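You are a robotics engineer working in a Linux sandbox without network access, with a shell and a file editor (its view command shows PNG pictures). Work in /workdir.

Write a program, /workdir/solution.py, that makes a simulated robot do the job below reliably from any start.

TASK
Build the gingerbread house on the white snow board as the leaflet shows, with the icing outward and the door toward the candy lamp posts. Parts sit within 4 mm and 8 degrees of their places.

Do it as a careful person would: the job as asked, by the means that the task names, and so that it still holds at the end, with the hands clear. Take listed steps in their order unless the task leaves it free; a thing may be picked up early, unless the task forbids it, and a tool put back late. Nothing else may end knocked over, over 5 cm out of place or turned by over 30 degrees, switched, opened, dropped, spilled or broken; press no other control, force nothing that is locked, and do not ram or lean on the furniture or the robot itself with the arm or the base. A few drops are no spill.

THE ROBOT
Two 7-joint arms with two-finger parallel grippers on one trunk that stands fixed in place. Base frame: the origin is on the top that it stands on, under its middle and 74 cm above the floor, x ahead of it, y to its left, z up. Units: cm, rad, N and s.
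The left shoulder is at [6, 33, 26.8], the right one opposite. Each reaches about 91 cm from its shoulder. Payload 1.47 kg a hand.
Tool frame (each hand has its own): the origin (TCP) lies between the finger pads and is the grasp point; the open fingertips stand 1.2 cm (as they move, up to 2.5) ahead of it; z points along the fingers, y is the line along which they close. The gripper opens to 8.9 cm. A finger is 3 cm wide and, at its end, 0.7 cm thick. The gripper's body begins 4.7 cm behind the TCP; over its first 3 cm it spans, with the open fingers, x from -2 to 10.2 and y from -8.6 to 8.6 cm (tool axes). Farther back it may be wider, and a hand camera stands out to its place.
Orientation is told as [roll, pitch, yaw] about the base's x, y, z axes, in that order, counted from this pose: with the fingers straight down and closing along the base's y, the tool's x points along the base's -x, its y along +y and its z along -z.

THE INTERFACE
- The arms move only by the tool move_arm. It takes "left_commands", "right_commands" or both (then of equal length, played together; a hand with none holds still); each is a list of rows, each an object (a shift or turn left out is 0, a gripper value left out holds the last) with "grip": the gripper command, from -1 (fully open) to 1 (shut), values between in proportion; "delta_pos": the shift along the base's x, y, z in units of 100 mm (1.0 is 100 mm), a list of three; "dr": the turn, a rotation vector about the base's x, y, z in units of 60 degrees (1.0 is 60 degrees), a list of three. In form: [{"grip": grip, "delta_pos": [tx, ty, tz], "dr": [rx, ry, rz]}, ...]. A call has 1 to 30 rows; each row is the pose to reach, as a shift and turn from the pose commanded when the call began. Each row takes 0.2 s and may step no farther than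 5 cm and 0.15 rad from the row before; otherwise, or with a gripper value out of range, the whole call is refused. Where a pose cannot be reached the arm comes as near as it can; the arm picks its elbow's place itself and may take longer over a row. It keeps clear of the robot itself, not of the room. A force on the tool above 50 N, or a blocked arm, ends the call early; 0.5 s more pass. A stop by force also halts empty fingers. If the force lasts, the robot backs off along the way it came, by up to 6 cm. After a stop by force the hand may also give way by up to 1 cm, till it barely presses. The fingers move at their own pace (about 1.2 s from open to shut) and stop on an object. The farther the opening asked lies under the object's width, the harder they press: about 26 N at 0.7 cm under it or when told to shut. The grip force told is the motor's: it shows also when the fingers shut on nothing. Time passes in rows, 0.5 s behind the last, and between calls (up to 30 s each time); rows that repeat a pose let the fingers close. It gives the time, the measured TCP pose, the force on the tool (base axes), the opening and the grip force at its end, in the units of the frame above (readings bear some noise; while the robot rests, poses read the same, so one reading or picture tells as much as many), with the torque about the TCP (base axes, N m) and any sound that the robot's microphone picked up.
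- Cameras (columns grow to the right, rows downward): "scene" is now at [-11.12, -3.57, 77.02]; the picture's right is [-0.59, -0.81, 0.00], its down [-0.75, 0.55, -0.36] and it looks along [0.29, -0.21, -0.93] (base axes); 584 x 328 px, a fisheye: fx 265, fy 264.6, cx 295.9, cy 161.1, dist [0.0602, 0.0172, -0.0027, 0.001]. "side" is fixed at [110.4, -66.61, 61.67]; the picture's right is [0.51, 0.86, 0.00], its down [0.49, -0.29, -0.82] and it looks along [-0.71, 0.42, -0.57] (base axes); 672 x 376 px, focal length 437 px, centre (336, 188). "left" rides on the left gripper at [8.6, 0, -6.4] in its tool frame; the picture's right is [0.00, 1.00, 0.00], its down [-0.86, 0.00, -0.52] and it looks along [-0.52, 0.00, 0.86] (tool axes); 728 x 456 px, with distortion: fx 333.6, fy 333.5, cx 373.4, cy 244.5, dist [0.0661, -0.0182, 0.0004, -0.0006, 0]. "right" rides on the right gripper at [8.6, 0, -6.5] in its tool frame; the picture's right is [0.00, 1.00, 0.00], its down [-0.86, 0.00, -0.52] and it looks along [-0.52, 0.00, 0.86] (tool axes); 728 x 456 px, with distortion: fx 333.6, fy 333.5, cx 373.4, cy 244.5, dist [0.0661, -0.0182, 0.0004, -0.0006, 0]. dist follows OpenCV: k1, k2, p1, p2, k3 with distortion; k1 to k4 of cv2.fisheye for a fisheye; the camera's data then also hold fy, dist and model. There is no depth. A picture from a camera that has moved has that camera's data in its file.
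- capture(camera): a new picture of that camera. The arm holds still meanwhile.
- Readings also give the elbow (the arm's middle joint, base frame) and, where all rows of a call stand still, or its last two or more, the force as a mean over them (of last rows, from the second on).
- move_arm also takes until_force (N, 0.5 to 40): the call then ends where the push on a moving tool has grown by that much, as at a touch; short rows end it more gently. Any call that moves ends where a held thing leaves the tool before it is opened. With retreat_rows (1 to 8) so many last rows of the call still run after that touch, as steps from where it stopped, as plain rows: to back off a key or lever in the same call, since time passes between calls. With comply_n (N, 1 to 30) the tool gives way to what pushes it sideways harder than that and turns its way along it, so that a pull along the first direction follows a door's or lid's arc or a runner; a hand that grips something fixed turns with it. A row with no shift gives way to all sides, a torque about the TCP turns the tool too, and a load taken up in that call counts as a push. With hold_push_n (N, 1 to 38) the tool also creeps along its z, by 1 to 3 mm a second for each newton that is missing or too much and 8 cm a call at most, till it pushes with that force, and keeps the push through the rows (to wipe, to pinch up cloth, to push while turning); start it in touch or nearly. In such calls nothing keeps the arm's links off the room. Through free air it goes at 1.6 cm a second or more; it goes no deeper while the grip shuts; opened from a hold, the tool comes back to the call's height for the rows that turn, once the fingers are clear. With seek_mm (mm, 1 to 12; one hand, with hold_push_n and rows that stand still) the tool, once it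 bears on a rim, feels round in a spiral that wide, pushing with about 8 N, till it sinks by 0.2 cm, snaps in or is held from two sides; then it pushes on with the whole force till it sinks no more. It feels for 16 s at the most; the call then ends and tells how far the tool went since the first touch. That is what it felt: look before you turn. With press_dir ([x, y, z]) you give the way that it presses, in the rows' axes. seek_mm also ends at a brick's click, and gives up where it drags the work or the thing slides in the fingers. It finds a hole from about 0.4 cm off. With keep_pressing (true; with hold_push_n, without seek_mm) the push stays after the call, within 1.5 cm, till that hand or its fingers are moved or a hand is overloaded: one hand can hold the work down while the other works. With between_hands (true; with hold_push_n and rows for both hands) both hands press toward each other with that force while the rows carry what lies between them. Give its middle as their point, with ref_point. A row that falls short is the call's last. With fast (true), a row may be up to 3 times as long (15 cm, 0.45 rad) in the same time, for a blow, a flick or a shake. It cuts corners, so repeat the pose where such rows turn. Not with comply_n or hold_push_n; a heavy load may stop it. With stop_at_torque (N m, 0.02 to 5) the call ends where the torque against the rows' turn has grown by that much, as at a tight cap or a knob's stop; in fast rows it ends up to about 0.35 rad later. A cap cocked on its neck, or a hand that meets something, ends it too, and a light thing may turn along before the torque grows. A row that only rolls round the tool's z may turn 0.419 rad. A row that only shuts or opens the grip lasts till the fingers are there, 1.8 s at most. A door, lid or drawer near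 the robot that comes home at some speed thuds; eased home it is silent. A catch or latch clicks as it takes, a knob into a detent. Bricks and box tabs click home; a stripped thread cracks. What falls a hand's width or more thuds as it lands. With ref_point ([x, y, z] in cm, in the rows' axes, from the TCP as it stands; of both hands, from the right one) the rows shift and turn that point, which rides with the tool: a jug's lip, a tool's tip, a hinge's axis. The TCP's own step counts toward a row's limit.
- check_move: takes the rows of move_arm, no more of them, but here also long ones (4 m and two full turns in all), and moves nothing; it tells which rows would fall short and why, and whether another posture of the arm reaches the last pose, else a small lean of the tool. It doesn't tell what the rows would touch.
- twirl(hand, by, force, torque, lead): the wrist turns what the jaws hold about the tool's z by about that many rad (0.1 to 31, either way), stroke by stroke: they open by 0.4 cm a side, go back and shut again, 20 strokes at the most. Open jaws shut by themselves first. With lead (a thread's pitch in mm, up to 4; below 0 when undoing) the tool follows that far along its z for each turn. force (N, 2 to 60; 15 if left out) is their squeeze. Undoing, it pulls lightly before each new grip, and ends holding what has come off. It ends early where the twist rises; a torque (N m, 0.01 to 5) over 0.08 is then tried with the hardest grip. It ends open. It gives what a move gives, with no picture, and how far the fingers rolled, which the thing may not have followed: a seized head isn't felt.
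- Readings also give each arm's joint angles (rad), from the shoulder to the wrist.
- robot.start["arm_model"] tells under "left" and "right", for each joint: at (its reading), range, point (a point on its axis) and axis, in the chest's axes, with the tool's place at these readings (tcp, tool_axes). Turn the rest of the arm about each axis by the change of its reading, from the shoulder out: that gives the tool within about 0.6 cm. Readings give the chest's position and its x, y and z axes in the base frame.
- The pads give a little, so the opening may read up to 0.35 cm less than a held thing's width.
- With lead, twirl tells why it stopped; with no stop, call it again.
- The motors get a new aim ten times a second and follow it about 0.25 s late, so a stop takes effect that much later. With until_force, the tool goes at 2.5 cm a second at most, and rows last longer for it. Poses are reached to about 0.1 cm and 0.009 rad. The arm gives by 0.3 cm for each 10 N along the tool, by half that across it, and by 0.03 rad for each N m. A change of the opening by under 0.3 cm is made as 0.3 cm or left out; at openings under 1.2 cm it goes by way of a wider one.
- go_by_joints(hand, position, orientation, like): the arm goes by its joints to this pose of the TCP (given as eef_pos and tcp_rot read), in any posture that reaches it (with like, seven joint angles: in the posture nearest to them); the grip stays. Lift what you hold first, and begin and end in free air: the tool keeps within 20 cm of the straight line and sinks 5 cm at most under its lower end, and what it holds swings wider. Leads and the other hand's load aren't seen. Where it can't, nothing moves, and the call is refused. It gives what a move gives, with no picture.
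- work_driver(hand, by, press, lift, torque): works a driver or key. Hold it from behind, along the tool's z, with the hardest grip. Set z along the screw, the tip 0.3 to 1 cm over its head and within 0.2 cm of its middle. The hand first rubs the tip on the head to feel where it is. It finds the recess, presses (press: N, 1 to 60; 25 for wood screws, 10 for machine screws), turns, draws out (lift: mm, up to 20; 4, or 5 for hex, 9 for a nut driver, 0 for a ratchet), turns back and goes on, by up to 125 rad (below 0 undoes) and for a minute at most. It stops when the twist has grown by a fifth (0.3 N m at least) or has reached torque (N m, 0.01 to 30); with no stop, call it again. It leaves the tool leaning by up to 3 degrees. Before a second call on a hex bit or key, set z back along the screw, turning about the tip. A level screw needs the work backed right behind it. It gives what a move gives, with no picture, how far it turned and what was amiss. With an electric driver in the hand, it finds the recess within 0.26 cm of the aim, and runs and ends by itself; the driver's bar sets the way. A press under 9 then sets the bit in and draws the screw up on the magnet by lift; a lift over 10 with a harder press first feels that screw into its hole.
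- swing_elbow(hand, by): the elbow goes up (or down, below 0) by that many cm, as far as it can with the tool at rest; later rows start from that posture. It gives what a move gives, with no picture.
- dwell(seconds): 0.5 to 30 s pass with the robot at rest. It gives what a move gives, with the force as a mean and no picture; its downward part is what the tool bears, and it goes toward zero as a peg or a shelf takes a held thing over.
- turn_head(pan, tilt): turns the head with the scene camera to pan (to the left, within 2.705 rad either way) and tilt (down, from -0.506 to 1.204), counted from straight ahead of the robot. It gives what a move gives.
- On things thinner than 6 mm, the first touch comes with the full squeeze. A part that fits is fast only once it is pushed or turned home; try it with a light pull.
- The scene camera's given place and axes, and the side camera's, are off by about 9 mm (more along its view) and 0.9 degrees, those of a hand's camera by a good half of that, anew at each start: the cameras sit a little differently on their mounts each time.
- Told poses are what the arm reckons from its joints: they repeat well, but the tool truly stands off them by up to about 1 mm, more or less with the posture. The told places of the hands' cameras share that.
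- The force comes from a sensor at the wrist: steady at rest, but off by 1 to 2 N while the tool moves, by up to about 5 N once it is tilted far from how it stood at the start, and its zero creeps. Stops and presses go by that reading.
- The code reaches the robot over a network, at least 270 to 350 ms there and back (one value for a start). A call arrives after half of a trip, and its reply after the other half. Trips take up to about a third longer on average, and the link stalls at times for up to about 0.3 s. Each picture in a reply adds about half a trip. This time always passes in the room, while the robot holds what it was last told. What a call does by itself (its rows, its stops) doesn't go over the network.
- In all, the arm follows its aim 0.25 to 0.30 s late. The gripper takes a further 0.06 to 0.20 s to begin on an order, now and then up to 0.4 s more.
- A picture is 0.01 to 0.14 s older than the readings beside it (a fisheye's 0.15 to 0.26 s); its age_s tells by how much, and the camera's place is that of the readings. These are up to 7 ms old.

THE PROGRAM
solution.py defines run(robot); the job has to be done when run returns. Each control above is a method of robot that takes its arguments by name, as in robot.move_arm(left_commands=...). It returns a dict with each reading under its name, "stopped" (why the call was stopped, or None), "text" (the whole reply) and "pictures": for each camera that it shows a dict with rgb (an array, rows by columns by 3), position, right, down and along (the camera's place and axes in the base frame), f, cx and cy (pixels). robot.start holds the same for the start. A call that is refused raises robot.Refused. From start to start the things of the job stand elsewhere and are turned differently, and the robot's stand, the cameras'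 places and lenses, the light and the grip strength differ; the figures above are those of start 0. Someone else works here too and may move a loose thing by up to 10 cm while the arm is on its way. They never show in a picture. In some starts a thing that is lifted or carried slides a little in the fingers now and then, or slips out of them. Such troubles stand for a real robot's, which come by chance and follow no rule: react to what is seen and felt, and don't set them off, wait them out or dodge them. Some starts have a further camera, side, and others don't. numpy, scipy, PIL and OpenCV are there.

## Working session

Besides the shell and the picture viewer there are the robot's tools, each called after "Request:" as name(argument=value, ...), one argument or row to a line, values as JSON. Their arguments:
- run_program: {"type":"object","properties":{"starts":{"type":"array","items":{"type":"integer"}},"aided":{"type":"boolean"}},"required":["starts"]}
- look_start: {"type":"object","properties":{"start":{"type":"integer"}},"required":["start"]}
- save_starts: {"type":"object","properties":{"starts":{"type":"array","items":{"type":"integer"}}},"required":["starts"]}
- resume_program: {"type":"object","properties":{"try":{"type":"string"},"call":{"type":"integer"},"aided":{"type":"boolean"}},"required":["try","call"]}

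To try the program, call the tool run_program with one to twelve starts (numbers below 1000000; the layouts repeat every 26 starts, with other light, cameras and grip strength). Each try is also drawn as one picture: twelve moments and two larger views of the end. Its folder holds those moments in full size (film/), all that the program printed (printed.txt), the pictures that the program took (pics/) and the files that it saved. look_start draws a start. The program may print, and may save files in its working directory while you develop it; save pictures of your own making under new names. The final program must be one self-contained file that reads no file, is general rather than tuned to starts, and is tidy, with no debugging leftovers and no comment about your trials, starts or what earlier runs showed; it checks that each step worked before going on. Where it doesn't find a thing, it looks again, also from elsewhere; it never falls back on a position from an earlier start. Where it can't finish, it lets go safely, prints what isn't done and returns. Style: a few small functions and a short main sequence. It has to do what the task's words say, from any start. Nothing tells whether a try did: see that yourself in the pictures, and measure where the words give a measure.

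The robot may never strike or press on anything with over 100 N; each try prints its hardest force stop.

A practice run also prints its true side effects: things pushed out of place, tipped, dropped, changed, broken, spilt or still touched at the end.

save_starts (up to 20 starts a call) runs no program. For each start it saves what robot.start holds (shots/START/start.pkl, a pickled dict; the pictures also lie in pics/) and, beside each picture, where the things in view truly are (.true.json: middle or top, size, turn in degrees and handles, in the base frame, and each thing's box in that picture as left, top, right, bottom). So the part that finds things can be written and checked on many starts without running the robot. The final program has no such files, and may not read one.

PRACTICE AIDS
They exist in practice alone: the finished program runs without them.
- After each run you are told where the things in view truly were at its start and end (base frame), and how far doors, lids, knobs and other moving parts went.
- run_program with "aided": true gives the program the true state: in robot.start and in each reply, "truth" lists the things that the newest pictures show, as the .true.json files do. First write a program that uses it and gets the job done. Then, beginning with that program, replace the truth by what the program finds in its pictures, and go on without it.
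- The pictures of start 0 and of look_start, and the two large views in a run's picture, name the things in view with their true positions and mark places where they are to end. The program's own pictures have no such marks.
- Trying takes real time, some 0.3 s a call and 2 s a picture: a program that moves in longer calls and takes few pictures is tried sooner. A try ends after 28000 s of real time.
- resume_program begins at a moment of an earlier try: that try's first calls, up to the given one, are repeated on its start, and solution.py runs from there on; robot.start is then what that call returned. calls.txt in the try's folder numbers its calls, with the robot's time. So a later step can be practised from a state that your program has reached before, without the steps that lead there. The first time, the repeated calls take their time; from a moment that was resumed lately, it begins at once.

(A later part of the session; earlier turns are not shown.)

```bash
cd /workdir/dev; cat build.sh; wc -l src/*.py; ls; cat src/a_geometry.py src/b_models.py
```

```text
#!/bin/bash
cd /workdir; cat dev/src/*.py > dev/final.py
if [ "$1" = final ]; then cp dev/final.py solution.py; else cat dev/final.py dev/wrap.py > solution.py; fi
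python3 -c "exec(open('/workdir/solution.py').read())" && wc -l solution.py
  117 src/a_geometry.py
   86 src/b_models.py
  138 src/c_vision.py
  143 src/d_search.py
  123 src/e_arm.py
  149 src/f_plan.py
  183 src/g_site.py
  265 src/h_build.py
 1204 total
an3.py
ba.py
base0.py
build.sh
c1.py
c2.py
c3.py
cam0.py
chk.py
chk043.py
chk044.py
corr0.npy
dims.py
drops.py
drops2.py
drops3.py
ds.py
dump011.py
e1.py
e2.py
e3.py
e4.py
ed.py
exp1.py
exp2.py
exp3.py
exp4.py
f.sh
final.py
final_044.py
kin.py
m.png
m608.png
m621.png
mont.py
probe.py
rect.py
rp.py
s1.py
slides.py
sn.py
src
src_011
src_017
src_021
src_023
src_034
src_038
src_042
src_047
stop.py
sum.py
survey_only.py
t1.py
t10.py
t11.py
t12.py
t2.py
t20.py
t21.py
t22.py
t23.py
t24.py
t25.py
t26.py
t3.py
t4.py
t5.py
t6.py
t7.py
t8.py
t9.py
tl.py
wrap.py
x_fir.py
x_insert.py
"""Builds the gingerbread house with the right arm, guided by its hand camera.

Every thing is a union of coloured convex solids. These models are fitted to the edges in the
pictures, and they tell where the hand has room. Poses are 4 x 4 matrices; units are cm and degrees.
"""
import contextlib
import functools
import heapq
import itertools
from collections import Counter, namedtuple

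import cv2
import numpy as np
from numpy.linalg import inv, norm
from scipy import ndimage
from scipy.spatial import ConvexHull

ANY, WHITE, DARK, GINGER, BLUE, RED, YELLOW, GREEN, GRIPPER = 0, *(1 << n for n in range(8))

# ---------------------------------------------------------------- geometry


def move(x=0., y=0., z=0.):
    pose = np.eye(4)
    pose[:3, 3] = x, y, z
    return pose


def turn(x=0., y=0., z=0.):
    pose = np.eye(4)
    pose[:3, :3] = cv2.Rodrigues(np.radians([x, y, z]))[0]
    return pose


def up(pose, height):
    return move(z=height) @ pose


def rotvec(pose):
    return np.degrees(cv2.Rodrigues(pose[:3, :3])[0].ravel())


def apply(pose, points):
    return np.asarray(points) @ pose[:3, :3].T + pose[:3, 3]


def unit(vectors):
    return vectors / (norm(vectors, axis=-1, keepdims=True) + 1e-12)


def angle_of(cosine):
    return np.degrees(np.arccos(np.clip(cosine, -1, 1)))


def box(xs, ys, zs):
    """Corners of a box; a single number stands for plus and minus that much."""
    return np.array(list(itertools.product(*[s if np.ndim(s) else (-s, s) for s in (xs, ys, zs)])), float)


def bevelled(xs, ys, zs):
    """Corners of a box with bevelled top edges."""
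    inward = np.array([.2, -.2])
    return np.vstack([box(xs, ys, (zs[0], zs[1] - .2)), box(xs + inward, ys + inward, zs)])


def plate(half_outline, ys=(-.35, .35), sides=(-1, 1)):
    """Corners of an upright plate, from its outline (x, z) on one side of the middle."""
    return np.array([(s * x, y, z) for x, z in half_outline for s in sides for y in ys], float)


def rod(profile, x=0., y=0., facets=12):
    """Corners of an upright round thing, from its profile (radius, z)."""
    angles = (np.arange(facets) + .5) * 2 * np.pi / facets
    return np.array([(x + r * np.cos(a), y + r * np.sin(a), z) for r, z in profile for a in angles])


class Shape:
    """A union of convex solids, each given as (colour, corners)."""

    def __init__(self, *solids):
        planes, edges, marks = [], [], []
        for colour, corners in solids:
            first = len(edges)
            hull = ConvexHull(corners)
            planes.append(np.unique(hull.equations.round(4) + 0., axis=0))
            for i, k in np.argwhere(hull.neighbors > np.arange(len(hull.neighbors))[:, None]):
                normals = hull.equations[[i, hull.neighbors[i, k]], :3]
                if normals[0] @ normals[1] < .999:
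                    a, b = corners[np.delete(hull.simplices[i], k)]
                    count = int(1 + 3 * norm(b - a) ** .6)
                    edges += [(a + (b - a) * (j + .5) / count, unit(b - a), *normals) for j in range(count)]
            marks += [(*(.8 * edge[0] + .2 * corners.mean(0)), colour & ~DARK) for edge in edges[first::4]]
        self.planes = np.vstack(planes).astype(np.float32)
        self.firsts = np.cumsum([0] + [len(p) for p in planes[:-1]])
        self.colours = np.array([colour for colour, _ in solids])
        self.edges, self.marks = np.array(edges), np.array(marks)
        corners = np.vstack([corners for _, corners in solids])
        self.middle = (corners.min(0) + corners.max(0)) / 2
        self.radius = norm(corners - self.middle, axis=1).max()

    def cast(self, origin, rays):
        """Distance, colour and normal of the first face that each ray meets."""
        slope = self.planes[:, :3] @ rays.T.astype(np.float32) + np.float32(1e-9)
        depth = -(self.planes @ np.float32([*origin, 1]))[:, None] / slope
        front = np.where(slope < 0, depth, -np.inf)
        enter = np.maximum.reduceat(front, self.firsts)
        leave = np.minimum.reduceat(np.where(slope > 0, depth, np.inf), self.firsts)
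        enter[(enter > leave) | (enter < 0)] = np.inf
        first = enter.min(0)
        return first, self.colours[enter.argmin(0)], self.planes[(front == first).argmax(0), :3]

    def distance(self, points):
        """About how far each point lies outside the shape (below 0 inside)."""
        heights = self.planes[:, :3] @ points.T.astype(np.float32) + self.planes[:, 3:]
        return np.maximum.reduceat(heights, self.firsts).min(0)


# ---------------------------------------------------------------- the things

HSV_RANGES = [  # hue in degrees, saturation and value from 0 to 1
    (WHITE, (0, 360), (0, .25), (.33, 1)),
    (DARK, (0, 360), (0, 1), (0, .36)),
    (GINGER, (6, 27), (.3, 1), (.04, 1)),
    (BLUE, (185, 240), (.15, 1), (.08, 1)),
    (RED, (-25, 7), (.25, 1), (.12, 1)),
    (YELLOW, (38, 65), (.58, 1), (.13, 1)),
    (YELLOW, (45, 65), (.33, 1), (.5, 1)),
    (GREEN, (85, 175), (.22, 1), (.08, 1)),
]
FACE = (-.4, 0)  # icing lies on a wall's -y side
GABLE = [(GINGER, box(5.48, .345, (0, 3.95))), (GINGER, plate([(5.48, 3.95), (7.09, 5.29), (.3, 11)]))] + [
    (GINGER, plate([(7.09, 5.29), (7.72, 6.06), (7.24, 6.47), (6.58, 5.69)], sides=[s])) for s in (-1, 1)]
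WINDOW_GABLE = Shape(*GABLE, (YELLOW | WHITE, box(1.8, FACE, (3.2, 6.9))))
DOOR_GABLE = Shape(*GABLE, (RED | WHITE, plate([(1.6, .6), (1.6, 4.7), (1.15, 5.65), (0, 6.15)], FACE)))
SIDE_WALL = Shape((GINGER, box(4.98, .345, (0, 6.28))),
                  *[(YELLOW | WHITE, box((s, s * 3.6), FACE, (2.25, 5))) for s in (-1, 1)])
TIERS = np.array([[(2.6, 1.6), (1.25, 3.3)], [(2, 3.3), (.9, 4.9)], [(1.4, 4.9), (.2, 6.5)]])
FIR = Shape((GINGER, box(.97, .345, (0, 1.6))), (GINGER, plate([(.2, 6.5), (0, 6.8)])),
            *[(GINGER, plate(tier)) for tier in TIERS],
            *[(GREEN, plate(tier - (.2, 0), (-.37, .37))) for tier in TIERS])
ROOF = Shape((GINGER, box(4.14, 6.79, (0, .68))), (RED, rod([(1.04, .6), (1.01, 2), (.6, 2.45)])),
             *[(YELLOW, rod([(.46, .65), (.3, .9)], 0, y, 8)) for y in (-4.2, 4.2)])
STICK = Shape((RED | WHITE, apply(turn(x=90), rod([(.61, -6.48), (.61, 6.48)]))))
LAMP = Shape((GREEN | WHITE | DARK, rod([(.48, 0), (.48, 4.05)])),
             (YELLOW, rod([(.81, 4.05), (.81, 5.05), (.35, 5.5)])))
SOCKETS, SLOT = [(2.8, -7.8), (-2.8, -7.8)], (8, -7.2)
BOARD = Shape(
    (WHITE, bevelled((-11.48, 11.48), (-10.48, 10.48), (.85, 1.26))), (ANY, box(11.48, 10.48, (0, .85))),
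    (DARK, box(5.53, (-3.33, 8.33), (1.2, 2.24))), (ANY, bevelled((-4.75, 4.75), (-2.54, 7.54), (1.2, 2.5))),
    *[(WHITE, bevelled(xs, (-4.1, 9.1), (1.2, 2.44))) for xs in ((-6.35, -5.53), (5.53, 6.35))],
    *[(WHITE, bevelled((-6.35, 6.35), ys, (1.2, 2.44))) for ys in ((-4.1, -3.33), (8.33, 9.1))],
    *[(GINGER, rod([(.59, 1.1), (.59, 1.28)], *at)) for at in ((0, -5.4), (.2, -7.1), (-.2, -8.8))],
    *[(WHITE, rod([(1.1, 1.2), (1.1, 2.34)], *at)) for at in SOCKETS],
    *[(DARK, rod([(.53, 2), (.53, 2.35)], *at)) for at in SOCKETS],
    (WHITE, box(1.8, 1.15, (1.2, 2.24)) + (*SLOT, 0)), (DARK, box(1.01, .38, (2, 2.25)) + (*SLOT, 0)))
RACK_SLOTS = (11.2, 5.6, 0, -5.6, -11.2)
RACK = Shape((ANY, box(8.5, 13.75, (0, .99))), (BLUE, box(7.9, 13.15, (.5, 1))),
             *[(ANY, box(4 if y > -9 else 1.6, (y + s * .5, y + s), (.9, 2.33)))
               for y in RACK_SLOTS for s in (-1, 1)],
             *[(ANY, rod([(1.15, .9), (1.15, 2.25)], x, -11.8, 8)) for x in (-6.6, 6.6)])
TRAY = Shape((ANY, box(8.5, 14.25, (0, .99))), (BLUE, box(7.9, 13.65, (.5, 1))),
             *[(ANY, box((x - .4, x + .4), (-12.7, -9.7), (.9, 2.05))) for x in (-4, 4)])
FIXTURES = Shape((ANY, box((-20, 120), 80, (-10, 0))), (ANY, rod([(5.5, 0), (5.5, 70)])),  # table, mast, arm's foot
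                 (ANY, rod([(6.3, 0), (6.3, 1.3)], 6, -33)), (ANY, rod([(5, 0), (5, 30)], 6, -33)))
GABLES, WALLS = (WINDOW_GABLE, DOOR_GABLE), (WINDOW_GABLE, DOOR_GABLE, SIDE_WALL, FIR)
TIP = 2.5  # nearly shut fingertips stand this far ahead of the TCP


@functools.cache
def gripper(width, with_camera=True):
    """The hand in its tool frame, opened to this width."""
    gap, tip = width / 2, np.sqrt(30.25 - (width / 2 - .9) ** 2) - 3
    solids = [np.vstack([box(2.2, 5.2, (-4.7, -6)), box(3.6, 4.8, (-15, -16))]), box(3.7, 3.7, (-16, -30))]
    for s in (-1, 1):
        solids += [box(1.5, (s * gap, s * (gap + .65)), (tip - 1, tip)),
                   box(1.5, (s * gap, s * (gap + 1.3)), (tip - 7, tip - 1)),
                   np.array([(x, s * (gap + y), tip - z) for x in (-.6, .6)
                             for y, z in ((1.3, 4.1), (5.1, 6.3), (4.6, 8), (1.3, 6))])]
    return Shape(*[(GRIPPER, corners) for corners in solids + with_camera * [box((2, 10.8), 1.3, (-6.4, -9.7))]])


class Thing:
    """A shape at a pose; the pose is None while the thing isn't found."""

    def __init__(self, shape, pose=None):
        self.shape, self.pose = shape, pose

    def middle(self):
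        return apply(self.pose, self.shape.middle)

    def lowest(self):
        return apply(self.pose, self.shape.edges[:, 0])[:, 2].min()

    def encloses(self, point):
        return norm(point - self.middle()) < 1 or self.shape.distance(apply(inv(self.pose), [point]))[0] < 0

    def gap(self, other):
        """About how much room there is between the two things."""
        apart = norm(self.middle() - other.middle()) - self.shape.radius - other.shape.radius
        return apart if apart > 3 else min(b.shape.distance(apply(inv(b.pose) @ a.pose, a.shape.edges[:, 0])).min()
                                           for a, b in ((self, other), (other, self)))
```

```bash
cd /workdir/dev; cat src/c_vision.py src/d_search.py
```

```text
# ---------------------------------------------------------------- vision

SIDE = 3  # the colours of an edge are read this many pixels to either side of it


def colour_classes(rgb):
    hue, saturation, value = cv2.split(cv2.cvtColor(rgb, cv2.COLOR_RGB2HSV))
    classes = np.zeros(hue.shape, np.uint8)
    for colour, h, s, v in HSV_RANGES:
        classes[((hue - h[0]) % 360 <= h[1] - h[0]) & (s[0] <= saturation) & (saturation <= s[1])
                & (v[0] <= value) & (value <= v[1])] |= colour
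    return classes


class View:
    """A picture of the hand camera; mount is that camera's offset from its told place."""

    def __init__(self, picture, hand, mount):
        self.rgb = cv2.GaussianBlur(np.float32(picture["rgb"] / 255), (0, 0), .7)
        self.classes = colour_classes(self.rgb)
        self.lens = np.array([[picture["f"], 0, picture["cx"]], [0, picture["fy"], picture["cy"]], [0, 0, 1]])
        self.dist = np.array(picture["dist"], float)
        axes = np.transpose([picture["right"], picture["down"], picture["along"]])
        self.told = move(*picture["position"]) @ turn(*rotvec(axes))
        self.pose, self.hand = self.told @ mount, hand

    def project(self, points, pose=None):
        x, y, z = apply(inv(self.pose if pose is None else pose), points).T
        z = np.maximum(z, .4 * np.hypot(x, y) + 1e-6)
        x, y, (k1, k2, p1, p2) = x / z, y / z, self.dist[:4]
        r = x * x + y * y
        gain = 1 + k1 * r + k2 * r * r + 2 * p1 * y + 2 * p2 * x
        return np.transpose([x * gain + p2 * r, y * gain + p1 * r]) * self.lens.diagonal()[:2] + self.lens[:2, 2]

    def rays(self, pixels):
        flat = cv2.undistortPoints(np.float64(pixels).reshape(-1, 1, 2), self.lens, self.dist)[:, 0]
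        return unit(np.c_[flat, np.ones(len(flat))]) @ self.pose[:3, :3].T

    def shows(self, pixels, margin=5):
        return ((pixels > margin) & (pixels < np.array(self.classes.shape[::-1]) - 1 - margin)).all(-1)

    def classes_at(self, points):
        """The colour classes seen at these points, 0 outside the picture."""
        pixels = self.project(points).round().astype(int)
        shown = self.shows(pixels)
        return self.classes[pixels[:, 1] * shown, pixels[:, 0] * shown] * shown, shown

    def expect(self, pixels, things):
        """Distance, colour and normal of what the things would show at these pixels."""
        rays, eye = self.rays(pixels), self.pose[:3, 3]
        depth, colour, normal = np.full(len(rays), np.inf), np.zeros(len(rays), int), np.zeros(rays.shape)
        for thing in (self.hand, *things):
            near = np.flatnonzero(norm(np.cross(thing.middle() - eye, rays), axis=1) < thing.shape.radius)
            if len(near):
                back = inv(thing.pose)
                d, c, n = thing.shape.cast(apply(back, eye), rays[near] @ back[:3, :3].T)
                first = d < depth[near]
                near = near[first]
                depth[near], colour[near], normal[near] = d[first], c[first], n[first] @ thing.pose[:3, :3].T
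        return depth, colour, normal

    def edges(self, thing, others):
        """Points on the thing's edges that should show: place, pixel, normal, the two sides' colours."""
        eye, edges = self.pose[:3, 3], thing.shape.edges
        facing = np.einsum("nkj,nj->nk", edges[:, 2:], apply(inv(thing.pose), eye) - edges[:, 0]) > 0
        sharp = (edges[:, 2] * edges[:, 3]).sum(1) < .6
        edges = edges[(facing.sum(1) == 1) | (facing.all(1) & sharp)]
        edges = edges[self.shows(self.project(apply(thing.pose, edges[:, 0])))]
        if not len(edges):
            return None
        points = apply(thing.pose, edges[:, 0])
        pixels = self.project(points)
        across = unit(self.project(apply(thing.pose, edges[:, 0] + .01 * edges[:, 1])) - pixels)[:, ::-1] * (1, -1)
        probes = np.vstack([pixels - SIDE * across, pixels + SIDE * across, pixels])
        depth, colour, normal = (np.split(a, 3) for a in self.expect(probes, [thing, *others]))
        crease = (colour[0] == GINGER) & ((normal[0] * normal[1]).sum(1) < .8)
        keep = ((colour[0] != colour[1]) | crease) & (depth[2] > norm(points - eye, axis=1) - .03)
        keep &= (colour[0] != GRIPPER) & (colour[1] != GRIPPER)
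        return [a[keep] for a in (edges[:, 0], pixels, across, colour[0], colour[1])] if keep.any() else None

    def match(self, pixels, across, before, after, reach):
        """How far across each expected edge a real one with the right colours lies (nan for none)."""
        steps = np.arange(-reach - 1., reach + 2)

        def sample(image, shift, how):
            at = np.float32(pixels[:, None] + across[:, None] * (steps + shift)[:, None])
            return cv2.remap(image, at, None, how, borderMode=cv2.BORDER_REPLICATE)

        def fits(shift, own, other):
            seen = sample(self.classes, shift, cv2.INTER_NEAREST)
            return np.where(own[:, None] == ANY, seen & other[:, None] == 0, seen & own[:, None] > 0)

        contrast = norm(sample(self.rgb, .7, cv2.INTER_LINEAR) - sample(self.rgb, -.7, cv2.INTER_LINEAR), axis=2)
        left, mid, right = contrast[:, :-2], contrast[:, 1:-1], contrast[:, 2:]
        good = (mid > left) & (mid >= right) & (mid > .025)
        good &= (fits(-SIDE, before, after) & fits(SIDE, after, before))[:, 1:-1]
        offsets = steps[1:-1] + (right - left) / np.maximum(4 * mid - 2 * left - 2 * right, 1e-6)
        merit = np.where(good, np.minimum(mid, .15) / (1 + (2 * offsets / reach) ** 2), 0)
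        return np.where(good.any(1), offsets[np.arange(len(pixels)), merit.argmax(1)], np.nan)


def nudge(x):
    """A small shift (x[:3]), turn (x[3:6]) and stretch along y (x[6])."""
    return move(*x[:3]) @ turn(*x[3:6]) @ np.diag([1, 1 + x[6], 1, 1])


def fit(thing, views, others, spread, reaches=(12, 9, 5, 3), pivot=None, mount_spread=(0,) * 6):
    """Moves the thing until its edges lie on the pictures'; gives how many do, and of how many.

    spread tells how far it may be off along and about its own axes, mount_spread the same for the camera.
    """
    spread = np.array([*spread, 0][:7] + [*mount_spread, 0], float)
    free, total = np.diag(spread)[spread > 0], 0
    pivot = move(*thing.shape.middle) if pivot is None else inv(thing.pose) @ pivot
    for reach in reaches:
        found = [(view, edges) for view in views if (edges := view.edges(thing, others))]
        if not found:
            return 0, 0
        misses = np.concatenate([view.match(*edges[1:], reach) for view, edges in found])

        def shifts(x):
            pose = thing.pose @ pivot @ nudge(x) @ inv(pivot)
            return np.concatenate([((view.project(apply(pose, e[0]), view.pose @ nudge(x[7:])) - e[1]) * e[2]).sum(1)
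                                   for view, e in found])

        ok = ~np.isnan(misses)
        slopes, misses = np.transpose([shifts(x * 1e-3) * 1e3 for x in free])[ok], misses[ok]
        step = np.zeros(len(free))
        for scale in np.geomspace(reach, max(reach / 6, .6), 6):
            weighted = slopes.T / (1 + ((misses - slopes @ step) / scale) ** 2) ** 2 / (2 * scale) ** 2
            step = np.linalg.solve(weighted @ slopes + np.eye(len(free)), weighted @ misses - total)
        total, x = total + step, step @ free
        thing.pose = thing.pose @ pivot @ nudge(x) @ inv(pivot)
        for view in views if any(mount_spread) else ():
            view.pose = view.pose @ nudge(x[7:])
    return int((abs(misses - slopes @ step) < reach / 2).sum()), len(ok)


# ---------------------------------------------------------------- searching

LEVEL, UPRIGHT, LOOSE, ASTRAY = (1, 1, 0, 0, 0, 3), (.5, .3, .1, 3, 1, 2), (.5, .5, .3, 8, 8, 8), (1, 1, 1, 8, 8, 8)


def best_fit(thing, seeds, views, others, spread, least=0., chance=.25, favour=0, **options):
    """Fits the thing from each seed and keeps the best pose at which the least share of its edges shows, or None.

    chance is the share that a wrong pose may reach as well; favour is the head start of the first seeds.
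    """
    results = [(-np.inf, None)]
    for n, thing.pose in enumerate(seeds):
        hits, expected = fit(thing, views, others, spread, **options)
        if .6 * least * expected < hits < least * (expected + 10):
            hits, expected = fit(thing, views, others, spread, **options)
        if (hits >= least * (expected + 10) and thing.lowest() > -.6 and has_its_colours(thing, views, others)
                and not any(other.encloses(thing.middle()) for other in others)):
            results.append((hits - chance * expected - favour * np.log1p(n), thing.pose))
    thing.pose = max(results, key=lambda result: result[0])[1]
    return thing.pose is not None


def patches(views, colour, least):
    """Outlines (x, y) of the large flat areas that have the colour in over this share of the views."""
    cell, corner = .25, np.array([0, -50])
    grid = np.stack([*np.meshgrid(np.arange(400), np.arange(280)), np.full((280, 400), 1.1 / cell)], -1)
    votes = counts = 0
    for view in views:
        classes, shown = view.classes_at(grid.reshape(-1, 3) * cell + (*corner, 0))
        votes, counts = votes + (classes & colour > 0), counts + (shown & (classes & (DARK | colour) != DARK))
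    mask = np.uint8(votes > least * counts).reshape(grid.shape[:2])
    for step, size in ((cv2.MORPH_OPEN, 2), (cv2.MORPH_CLOSE, 7), (cv2.MORPH_OPEN, 7 if least else 2)):
        mask = cv2.morphologyEx(mask, step, np.ones((size, size), np.uint8))
    outlines = [cv2.convexHull(c) for c in cv2.findContours(mask, cv2.RETR_EXTERNAL, cv2.CHAIN_APPROX_NONE)[0]]
    return [np.float32(o[:, 0] * cell + corner) for o in outlines if cv2.contourArea(o) * cell ** 2 > 150]


def flat_seeds(shape, views):
    """Poses of the board, rack or tray that fit a patch of its colour."""
    size = np.ptp(shape.edges[:, 0, :2], axis=0)
    for outline in patches(views, WHITE, .6) + patches(views, WHITE, .3) if shape is BOARD else patches(views, BLUE, 0):
        middle, sides, angle = cv2.minAreaRect(outline)
        for quarter in range(4):
            if abs(np.roll(sides, quarter) - size).max() < 5:
                yield move(*middle) @ turn(z=angle + 90 * quarter)


def sightings(view, colour, radius, bridge, known):
    """Eye, ray and likely range of each blob of the colour that no known thing explains."""
    mask = cv2.morphologyEx(view.classes & colour, cv2.MORPH_CLOSE, np.ones((bridge, bridge), np.uint8))
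    count, labels, _, centres = cv2.connectedComponentsWithStats(mask)
    sizes = ndimage.maximum(cv2.distanceTransform(mask, cv2.DIST_L2, 3), labels, range(count))
    new = (view.expect(centres, known)[1] & colour == 0) & (sizes > 3) & view.shows(centres, 15)
    return [(view.pose[:3, 3], ray, view.lens[0, 0] * radius / size)
            for ray, size in zip(view.rays(centres)[new], sizes[new])]


def meetings(lines):
    """The places where lines of sight meet each other, the best attested first, or else come down to the table."""
    points = []
    for (a, u, range_a), (b, v, range_b) in itertools.combinations(lines, 2):
        s, t = np.linalg.lstsq(np.c_[u, -v], b - a, rcond=None)[0]
        point, miss = (a + s * u + b + t * v) / 2, norm(a + s * u - b - t * v)
        if miss < .6 and u @ v < .99 and 0 < point[2] < 16 and .55 < s / range_a < 1.4 and .55 < t / range_b < 1.4:
            points.append(point)
    points, places = np.array(points), []
    while len(points) and len(places) < 12:
        near = norm(points[:, None] - points, axis=2) < 1
        group = near[near.sum(1).argmax()]
        places.append(np.median(points[group], axis=0))
        points = points[~group]
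    for eye, ray, likely in lines:
        t = (1.8 - eye[2]) / ray[2]
        if .55 < t / likely < 1.4 and len(places) < 30 and all(norm(eye + t * ray - p) > 1 for p in places):
            places.append(eye + t * ray)
    return places


def loose_seeds(shape, views, known):
    """For each blob like a roof's knob, the stick or a lamp's head, the poses whose colours agree best."""
    colour, radius, bridge, height, leans, spins = {
        ROOF: (RED, 1, 3, 1.6, (0, 15, 40), range(0, 180, 12)),
        STICK: (RED, .75, 13, 0, (0, 25, 55), range(0, 180, 8)),
        LAMP: (YELLOW, .8, 3, 4.7, (0, 30, 60, 73, 86), [0])}[shape]
    turns = np.array([turn(z=way) @ turn(y=lean) @ turn(z=spin) @ move(z=-height) for lean in leans for spin in spins
                      for way in range(0, 360 if lean else 1, 10 if shape is LAMP else 45)])
    points = np.einsum("tij,nj->tni", turns[:, :3, :3], shape.marks[:, :3]) + turns[:, None, :3, 3]
    for place in meetings([line for view in views for line in sightings(view, colour, radius, bridge, known)]):
        seen = [view.classes_at((points + place).reshape(-1, 3))[0].reshape(len(turns), -1) for view in views]
        shared, sunk = np.array(seen) & shape.marks[:, 3].astype(int), np.maximum(0, -(points + place)[..., 2].min(1))
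        scores = [(colours > 0).mean((0, 2)) - sunk for colours in (shared, shared & ~WHITE)]
        for best in {score[:count].argmax() for score in scores for count in (len(spins), len(turns))}:
            yield move(*place) @ turns[best]


def stray_seeds(shape, views, known):
    """The poses, standing, leaning or lying, in which a wall covers the most gingerbread that nothing explains."""
    corner, size, sweet = np.array([10, -38, .5]), (60, 48, 14), GINGER | RED | YELLOW | GREEN
    cells, votes, results = np.indices(size).reshape(3, -1).T + corner, np.zeros(size), []
    for view in views:
        (seen, shown), (depth, colour, _) = view.classes_at(cells), view.expect(view.project(cells), known)
        telling = shown & (colour & sweet == 0) & (depth > norm(cells - view.pose[:3, 3], axis=1) - 1)
        votes += (telling * np.where(seen & sweet, 1, -1)).reshape(size)
    places = cells[np.argsort(-ndimage.gaussian_filter(np.maximum(votes, 0), 1.5), axis=None)[:500]]
    for way, lean in itertools.product(range(0, 360, 10), range(0, 91, 15)):
        pose = turn(z=way) @ turn(x=lean) @ move(*-shape.middle)
        marks = places[:, None] + apply(pose, shape.marks[:, :3]) - corner
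        scores = ndimage.map_coordinates(votes, marks.T, order=1).sum(0)
        results.append((scores.max(), move(*places[scores.argmax()]) @ pose))
    return [pose for _, pose in heapq.nlargest(12, results, key=lambda result: result[0])]


def face_colours(thing, views, others):
    """The colours that points on the thing's visible faces should have, and those that they do have."""
    points, pairs = apply(thing.pose, thing.shape.marks[:, :3]), []
    for view in views:
        (seen, shown), pixels = view.classes_at(points), view.project(points)
        depth, colour, _ = view.expect(pixels, [thing])
        pairs.append(np.array([colour, seen])[:, shown & (depth < view.expect(pixels, others)[0])])
    return np.hstack(pairs)


def has_its_colours(thing, views, others):
    colour, seen = face_colours(thing, views, others)
    telling = colour & ~(WHITE | DARK)
    return thing.shape is BOARD or np.count_nonzero(seen & telling) >= .15 * (np.count_nonzero(telling) - 6)


def stripes_offset(stick, views, others):
    """How far along the stick the middle of its red stripes lies; its ends make poor edges."""
    along = np.arange(-9, 9.01, .1)
    points = apply(stick.pose, [(x, y, 0) for y in along for x in (-.4, -.2, 0, .2, .4)])
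    red = sum(view.classes_at(points)[0] & RED & ~view.expect(view.project(points), others)[1] > 0 for view in views)
    covered = np.convolve(red.reshape(len(along), -1).sum(1), np.hanning(9), "same")
    return along[np.convolve(covered, np.ones(129), "same").argmax()]


def icing_votes(wall, views, others):
    """How much the pictures speak for the wall's door or windows; blur makes iced points look plain, too."""
    colour, seen = face_colours(wall, views, others)
    return np.where(seen & (GINGER | RED) & ~colour, -1, 3)[colour & WHITE > 0].sum()
```

```bash
cd /workdir/dev; cat src/e_arm.py src/f_plan.py
```

```text
# ---------------------------------------------------------------- the arm

SHOULDER = np.array([6, -33, 26.8])


class Setback(Exception):
    """Something didn't go as planned; the step has to begin anew."""


def pointing(yaw, pitch=0.):
    """The tool pointing down, its camera facing along yaw, the fingers tipped that way by pitch."""
    return turn(z=yaw) @ turn(y=180 - pitch)


def wrist(pose):
    return apply(pose, (0, 0, -24.7)) - SHOULDER


def spare_reach(pose):
    """How much farther in or out the arm could hold the tool like this."""
    along = wrist(pose) @ pose[:3, 2]
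    span = np.hypot(along, np.sqrt(abs(norm(wrist(pose)) ** 2 - along ** 2)) - 7.6)
    return min(span - 14, 64.3 - span)


def attitude(pose):
    """The tool's lean (a rotation vector), the arm's bearing, and the wrist's twist against that (0 to 360)."""
    lean = unit(np.array([pose[1, 2], -pose[0, 2]])) * angle_of(-pose[2, 2])
    level = turn(*-lean) @ pose
    bearing, yaw = np.degrees(np.arctan2([wrist(pose)[1], -level[1, 0]], [wrist(pose)[0], -level[0, 0]]))
    return lean, bearing, (yaw - bearing) % 360


def path(poses, step=4., angle=7.):
    """Small steps through the poses, turning the way round that spares the wrist its stop."""
    ends = [np.array([*pose[:3, 3], *lean, bearing + twist])
            for pose, (lean, bearing, twist) in zip(poses, map(attitude, poses))]
    return [move(*c[:3]) @ turn(*c[3:5]) @ pointing(c[5]) for a, b in zip(ends, ends[1:])
            for c in np.linspace(a, b, int(2 + max(norm((b - a)[:3]) / step, norm((b - a)[3:]) / angle)))[1:]]


HOME = move(45, -25, 32) @ pointing(90)


def reachable(pose):
    """The pose, drawn toward home as far as the arm's reach asks."""
    for _ in range(20):
        if spare_reach(pose) < .3:
            pose = move(*unit(HOME[:2, 3] - pose[:2, 3])) @ pose
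    return pose


class Arm:
    """The right arm: pose is where its tool was measured, aim where it was last sent."""

    def __init__(self, robot):
        self.robot = robot
        self.read(robot.start)

    def read(self, reply, aim=None):
        roll, pitch, yaw = np.degrees(reply["right_tcp_rot"])
        self.pose = move(*reply["right_eef_pos"]) @ turn(z=yaw) @ turn(y=pitch) @ turn(x=roll) @ pointing(0)
        self.width, self.squeeze = reply["right_grip_width"], reply["right_finger_force"]
        self.joints, self.stopped = reply["right_joint angles"], reply.get("stopped")
        if aim is None:
            self.aim = self.pose
        else:
            error = inv(aim) @ self.pose
            self.aim = aim @ move(*.3 * error[:3, 3]) @ turn(*.3 * rotvec(error))

    def rows(self, poses):
        rows, turned = [], np.zeros(3)
        for pose in poses:
            short = rotvec(pose @ inv(self.aim))
            turned = min((short, short - 360 * unit(short)), key=lambda way: norm(way - turned))
            rows.append({"delta_pos": ((pose - self.aim)[:3, 3] / 10).tolist(), "dr": (turned / 60).tolist()})
        return rows

    def follow(self, poses, **options):
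        """Moves through these poses; False where something stopped the arm."""
        for first in range(0, len(poses), 20):
            part = poses[first:first + 20]
            reply = self.robot.move_arm(right_commands=self.rows(part), **options)
            arrived = not reply["stopped"] and norm(reply["right_eef_pos"] - part[-1][:3, 3]) < .5
            self.read(reply, part[-1] if arrived else None)
            if not arrived:
                return False
        return True

    def glide(self, *poses, step=4.):
        if not self.follow(path([self.aim, *poses], step)):
            raise Setback(self.stopped or "the arm fell short of its aim")

    def feel(self, pose, step=.15, force=4):
        """Moves slowly to the pose, but not against a resistance; gives the distance that is left."""
        for _ in range(3):
            before = self.pose[:3, 3]
            arrived = self.follow(path([self.aim, pose], step, step * 10), until_force=force)
            if arrived or norm(self.pose[:3, 3] - before) < .2:
                break
        return norm((self.pose - pose)[:3, 3])

    def can_follow(self, *poses):
        steps = path([self.aim, *poses], 40, 45)[:30]
        return "short" not in self.robot.check_move(right_commands=self.rows(steps))["text"]

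    def open_to(self, width):
        self.read(self.robot.move_arm(right_commands=[{"grip": 1 - width / 4.45}]), self.aim)

    def unwind(self):
        """Takes the home pose with the elbow straight up."""
        self.read(self.robot.go_by_joints(hand="right", position=HOME[:3, 3].tolist(), orientation=[0, 0, np.pi / 2],
                                          like=[.2, 0, 0, 1.8, 0, 1.2, 1.77]))

    def get_ready(self):
        """Parks the left arm out of the way and brings the right one home."""
        start = np.array(self.robot.start["left_eef_pos"])
        places = [*np.linspace(start, (*start[:2], 42), 9), *np.linspace((*start[:2], 42), (30, 30, 42), 18)]
        self.robot.move_arm(left_commands=[{"delta_pos": ((place - start) / 10).tolist()} for place in places])
        self.follow([up(self.aim, height) for height in np.linspace(0, 36 - self.aim[2, 3], 8)])
        self.unwind()


# ---------------------------------------------------------------- the job

def grips(height, yaws, *ways):
    """Tool poses in a part's frame, each with its drawback; a way is (pitch, shift, sink, drawback)."""
    return [(move(z=height) @ pointing(yaw, pitch) @ move(-shift, 0, sink - TIP), drawback)
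            for yaw in yaws for pitch, shift, sink, drawback in ways]


def both_ways(*ways):
    return [(s * pitch, s * shift, *rest) for pitch, shift, *rest in ways for s in (1, -1)]


# How a kind of part is handled.
#   grips, opening, thickness, squeeze: where it is taken, and the fingers' width before, on and under it
#   bears: the hardest grip that it may be carried with
#   spins, axes: the turns that leave it the same, and the axes that have to agree with its place
#   entry, high, low: it comes down from high to low over its place, shifted and turned by entry, either way
#   stand: in that attitude, its foot meets the board this far over its place
#   push: how hard it may be pushed home
#   rest: it is let go this far over its place
#   least: so much of its outline shows where it is found
Kind = namedtuple("Kind", "grips opening thickness squeeze bears spins axes entry high low stand push rest least",
                  defaults=(60, (0, 180), (1, 2), (0, 0), 4.5, 1.8, None, 9, 0, .3))
GABLE_KIND = Kind(grips(7.7, (0, 180), (20, -.4, 1.8, 0), (10, -.4, 1.6, 1), (0, 0, 1.2, 2), (-15, 0, .5, 3)),
                  2.2, .69, .2, spins=[0], entry=(.75, 0), high=6.5, stand=1.27)
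KINDS = {
    WINDOW_GABLE: GABLE_KIND,
    DOOR_GABLE: GABLE_KIND,
    SIDE_WALL: Kind(grips(5, (0, 180), (12, 0, 2.4, 0), (0, 0, 2.4, .5), (0, 0, .8, 2), *both_ways((8, 1.2, .8, 3))),
                    2.2, .69, .2, spins=[0], entry=(0, 22), high=10, stand=1.3),
    FIR: Kind(grips(5, (0, 180), (15, 0, 2.2, 0), (0, 0, 2.2, .5), (0, 0, 1, 2), *both_ways((20, .5, .8, 3))),
              2.2, .69, .64, bears=8, high=6, least=.18),
    ROOF: Kind(grips(1.4, range(0, 360, 45), (0, 0, .58, 0), *both_ways((12, .8, .44, .5), (24, .8, .33, 1.5))),
               4, 2.05, 1.45, high=4, low=1.5, push=4),
    STICK: Kind(grips(0, (90, 270), (0, 0, .9, 0), (0, 0, .45, 2),
                      *both_ways((15, .8, .75, .2), (25, .8, .68, .5), (15, .8, .28, 2.5))),
                2.6, 1.2, .7, axes=[1], push=4, rest=1.1, least=.25),
    LAMP: Kind(grips(4.6, range(0, 360, 15), (0, 0, 2.2, 0), (0, 0, 1, 1), (0, 0, .5, 2),
                     *both_ways(*[(pitch, shift, sink, drawback) for pitch in (15, 30, 45)
                                  for shift, sink, drawback in ((0, 2, 0), (0, 1, 1), (0, .5, 2), (-.7, .4, 3))])),
               3, 1.6, 1.07, spins=range(0, 360, 30), axes=[2], entry=(1.9, 0), stand=.06, least=.22),
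}

# A fallen lamp is taken by its shaft and stood up on the emptied tray, or else laid down there for a better grip.
# A gable that leans with its tip out of reach is taken by a slope and stood up in the middle of the board.
BY_SHAFT = Kind([grip for pitch, height, sink in ((55, 1.4, -.5), (65, 1.75, -.2), (78, 2, .15), (90, 2.2, .35),
                                                  (102, 2.25, 0), (115, 3.1, -.3), (125, 3.9, -.6))
                 for grip in grips(height, (0, 180), *both_ways((pitch, 0, sink, abs(pitch - 65) / 30)))],
                2, .96, .45, spins=[0])
BY_SLOPE = Kind([(move(x) @ grip, drawback) for x in (-6, -4, 4, 6) for grip, drawback in grips(
    11.25 - .84 * abs(x), (0, 180), *both_ways((10, 0, 1.8, abs(x)), (35, 0, 1.8, abs(x))))], 2.2, .69, .2)
FALLEN = {LAMP: BY_SHAFT, **dict.fromkeys(GABLES, BY_SLOPE)}
LYING = 86  # a lamp's tilt when it lies on a level top
SPOTS = {  # where a part may be set down for a while
    LAMP: [*[move(-5.5, y, 1) @ turn(z=-90) for y in (-1, 4)],
           *[move(-5.5, y, 1.5) @ turn(z=way) @ turn(y=-LYING) for way in (100, -80) for y in (-3, 3)]],
    ROOF: [move(0, y, 1) @ turn(z=90) for y in (8.5, -2)],
    STICK: [move(0, -11.2, 2.3) @ turn(z=90)],
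    **dict.fromkeys(GABLES, [move(0, 1, 2.5), move(0, 4, 2.5)]),
}

# The leaflet's steps, with each part's place on the board.
Step = namedtuple("Step", "name shape place")
STEPS = [
    Step("window gable", WINDOW_GABLE, move(0, 7.93, 1.2) @ turn(z=180)),
    Step("door gable", DOOR_GABLE, move(0, -2.93, 1.2)),
    Step("right wall", SIDE_WALL, move(5.14, 2.5, 1.2) @ turn(z=90)),
    Step("left wall", SIDE_WALL, move(-5.14, 2.5, 1.2) @ turn(z=-90)),
    Step("left roof", ROOF, move(0, 2.5, 12.57) @ turn(y=-40) @ move(-4.38)),
    Step("right roof", ROOF, move(0, 2.5, 12.57) @ turn(y=40) @ move(4.38)),
    Step("ridge stick", STICK, move(0, 2.5, 13.1)),
    Step("right lamp post", LAMP, move(*SOCKETS[0], 1.2)),
    Step("left lamp post", LAMP, move(*SOCKETS[1], 1.2)),
    Step("fir", FIR, move(*SLOT, 1.2)),
]


def misfit(part, place):
    """How far the part is from a place, where 1 stands for 4 mm or 8 degrees."""
    kind = KINDS[part.shape]
    cosine = max((inv(place @ turn(z=spin)) @ part.pose).diagonal()[list(kind.axes)].min() for spin in kind.spins)
    return max(norm(part.middle() - apply(place, part.shape.middle)) / .4, angle_of(cosine) / 8)


def aside(grip, along, across):
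    """A shift of a held part along the fingers' pads and across them."""
    x, y = grip[:2, 1]
    return move(across * x + along * y, across * y - along * x)


def standoff(pose, height=0.):
    """The tool drawn back from a grip, and raised."""
    return up(pose @ move(z=-3), height)


def strain(pose):
    """How awkward it is for the arm to grip or let go at this pose (inf if it can't)."""
    lean, _, twist = attitude(pose)
    spare = min(spare_reach(pose), spare_reach(up(pose, 4)))
    if norm(lean) > 68 or spare < .2:
        return np.inf
    return (norm(lean) / 35) ** 2 + ((twist - 180) / 170) ** 4 + max(0, abs(twist - 180) - 150) / 8 + 1 / (spare + .3)


def crowding(poses, opening, things):
    """How little room the hand has at these poses (inf if too little)."""
    total = 0
    for pose in poses:
        gaps = np.array([Thing(gripper(opening), pose).gap(thing) for thing in things])
        if gaps.min() < .25:
            return np.inf
        total += (np.maximum(0, 1.4 - gaps) + 30 * np.maximum(0, .45 - gaps)).sum()
    return total


Plan = namedtuple("Plan", "grip spin entry")


def plan(arm, part, kind, place, others):
    """The best grip on the part, with the spin and entry for its place; None if there is none."""
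    @functools.cache
    def crowding_at_pick(n):
        pose = part.pose @ kind.grips[n][0]
        return crowding([pose @ move(z=-.4), standoff(pose), standoff(pose, 5)], kind.opening, [part, *others])

    def entries(grip):
        return [aside(grip, 0, s * kind.entry[0]) @ turn(z=s * kind.entry[1]) for s in (1, -1)]

    queue = [(cost + strain(place @ turn(z=spin) @ grip) + strain(up(place, kind.low) @ turn(z=spin) @ entry @ grip),
              False, n, spin, k)
             for n, (grip, drawback) in enumerate(kind.grips)
             if (cost := drawback + 2 * strain(part.pose @ grip)) < np.inf
             for k, entry in enumerate(entries(grip)) for spin in kind.spins]
    heapq.heapify(queue)
    while queue and queue[0][0] < np.inf:
        cost, judged, n, spin, k = heapq.heappop(queue)
        grip, target = kind.grips[n][0], place @ turn(z=spin)
        pick, put = part.pose @ grip, up(target, kind.rest) @ grip
        entry = up(target, kind.stand or kind.low) @ entries(grip)[k] @ grip
        if judged:
            if arm.can_follow(standoff(pick, 5), pick, up(pick, 4), up(entry, 3), put):
                return Plan(grip, turn(z=spin), entries(grip)[k])
        elif crowding_at_pick(n) < np.inf:
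            cost += crowding([put @ move(z=-.4), entry, standoff(put, 3)], kind.opening, others)
            cost += 100 * sum(max(0, -.1 - Thing(part.shape, entry @ inv(grip)).gap(other)) for other in others)
            heapq.heappush(queue, (cost + crowding_at_pick(n), True, n, spin, k))
    return None
```

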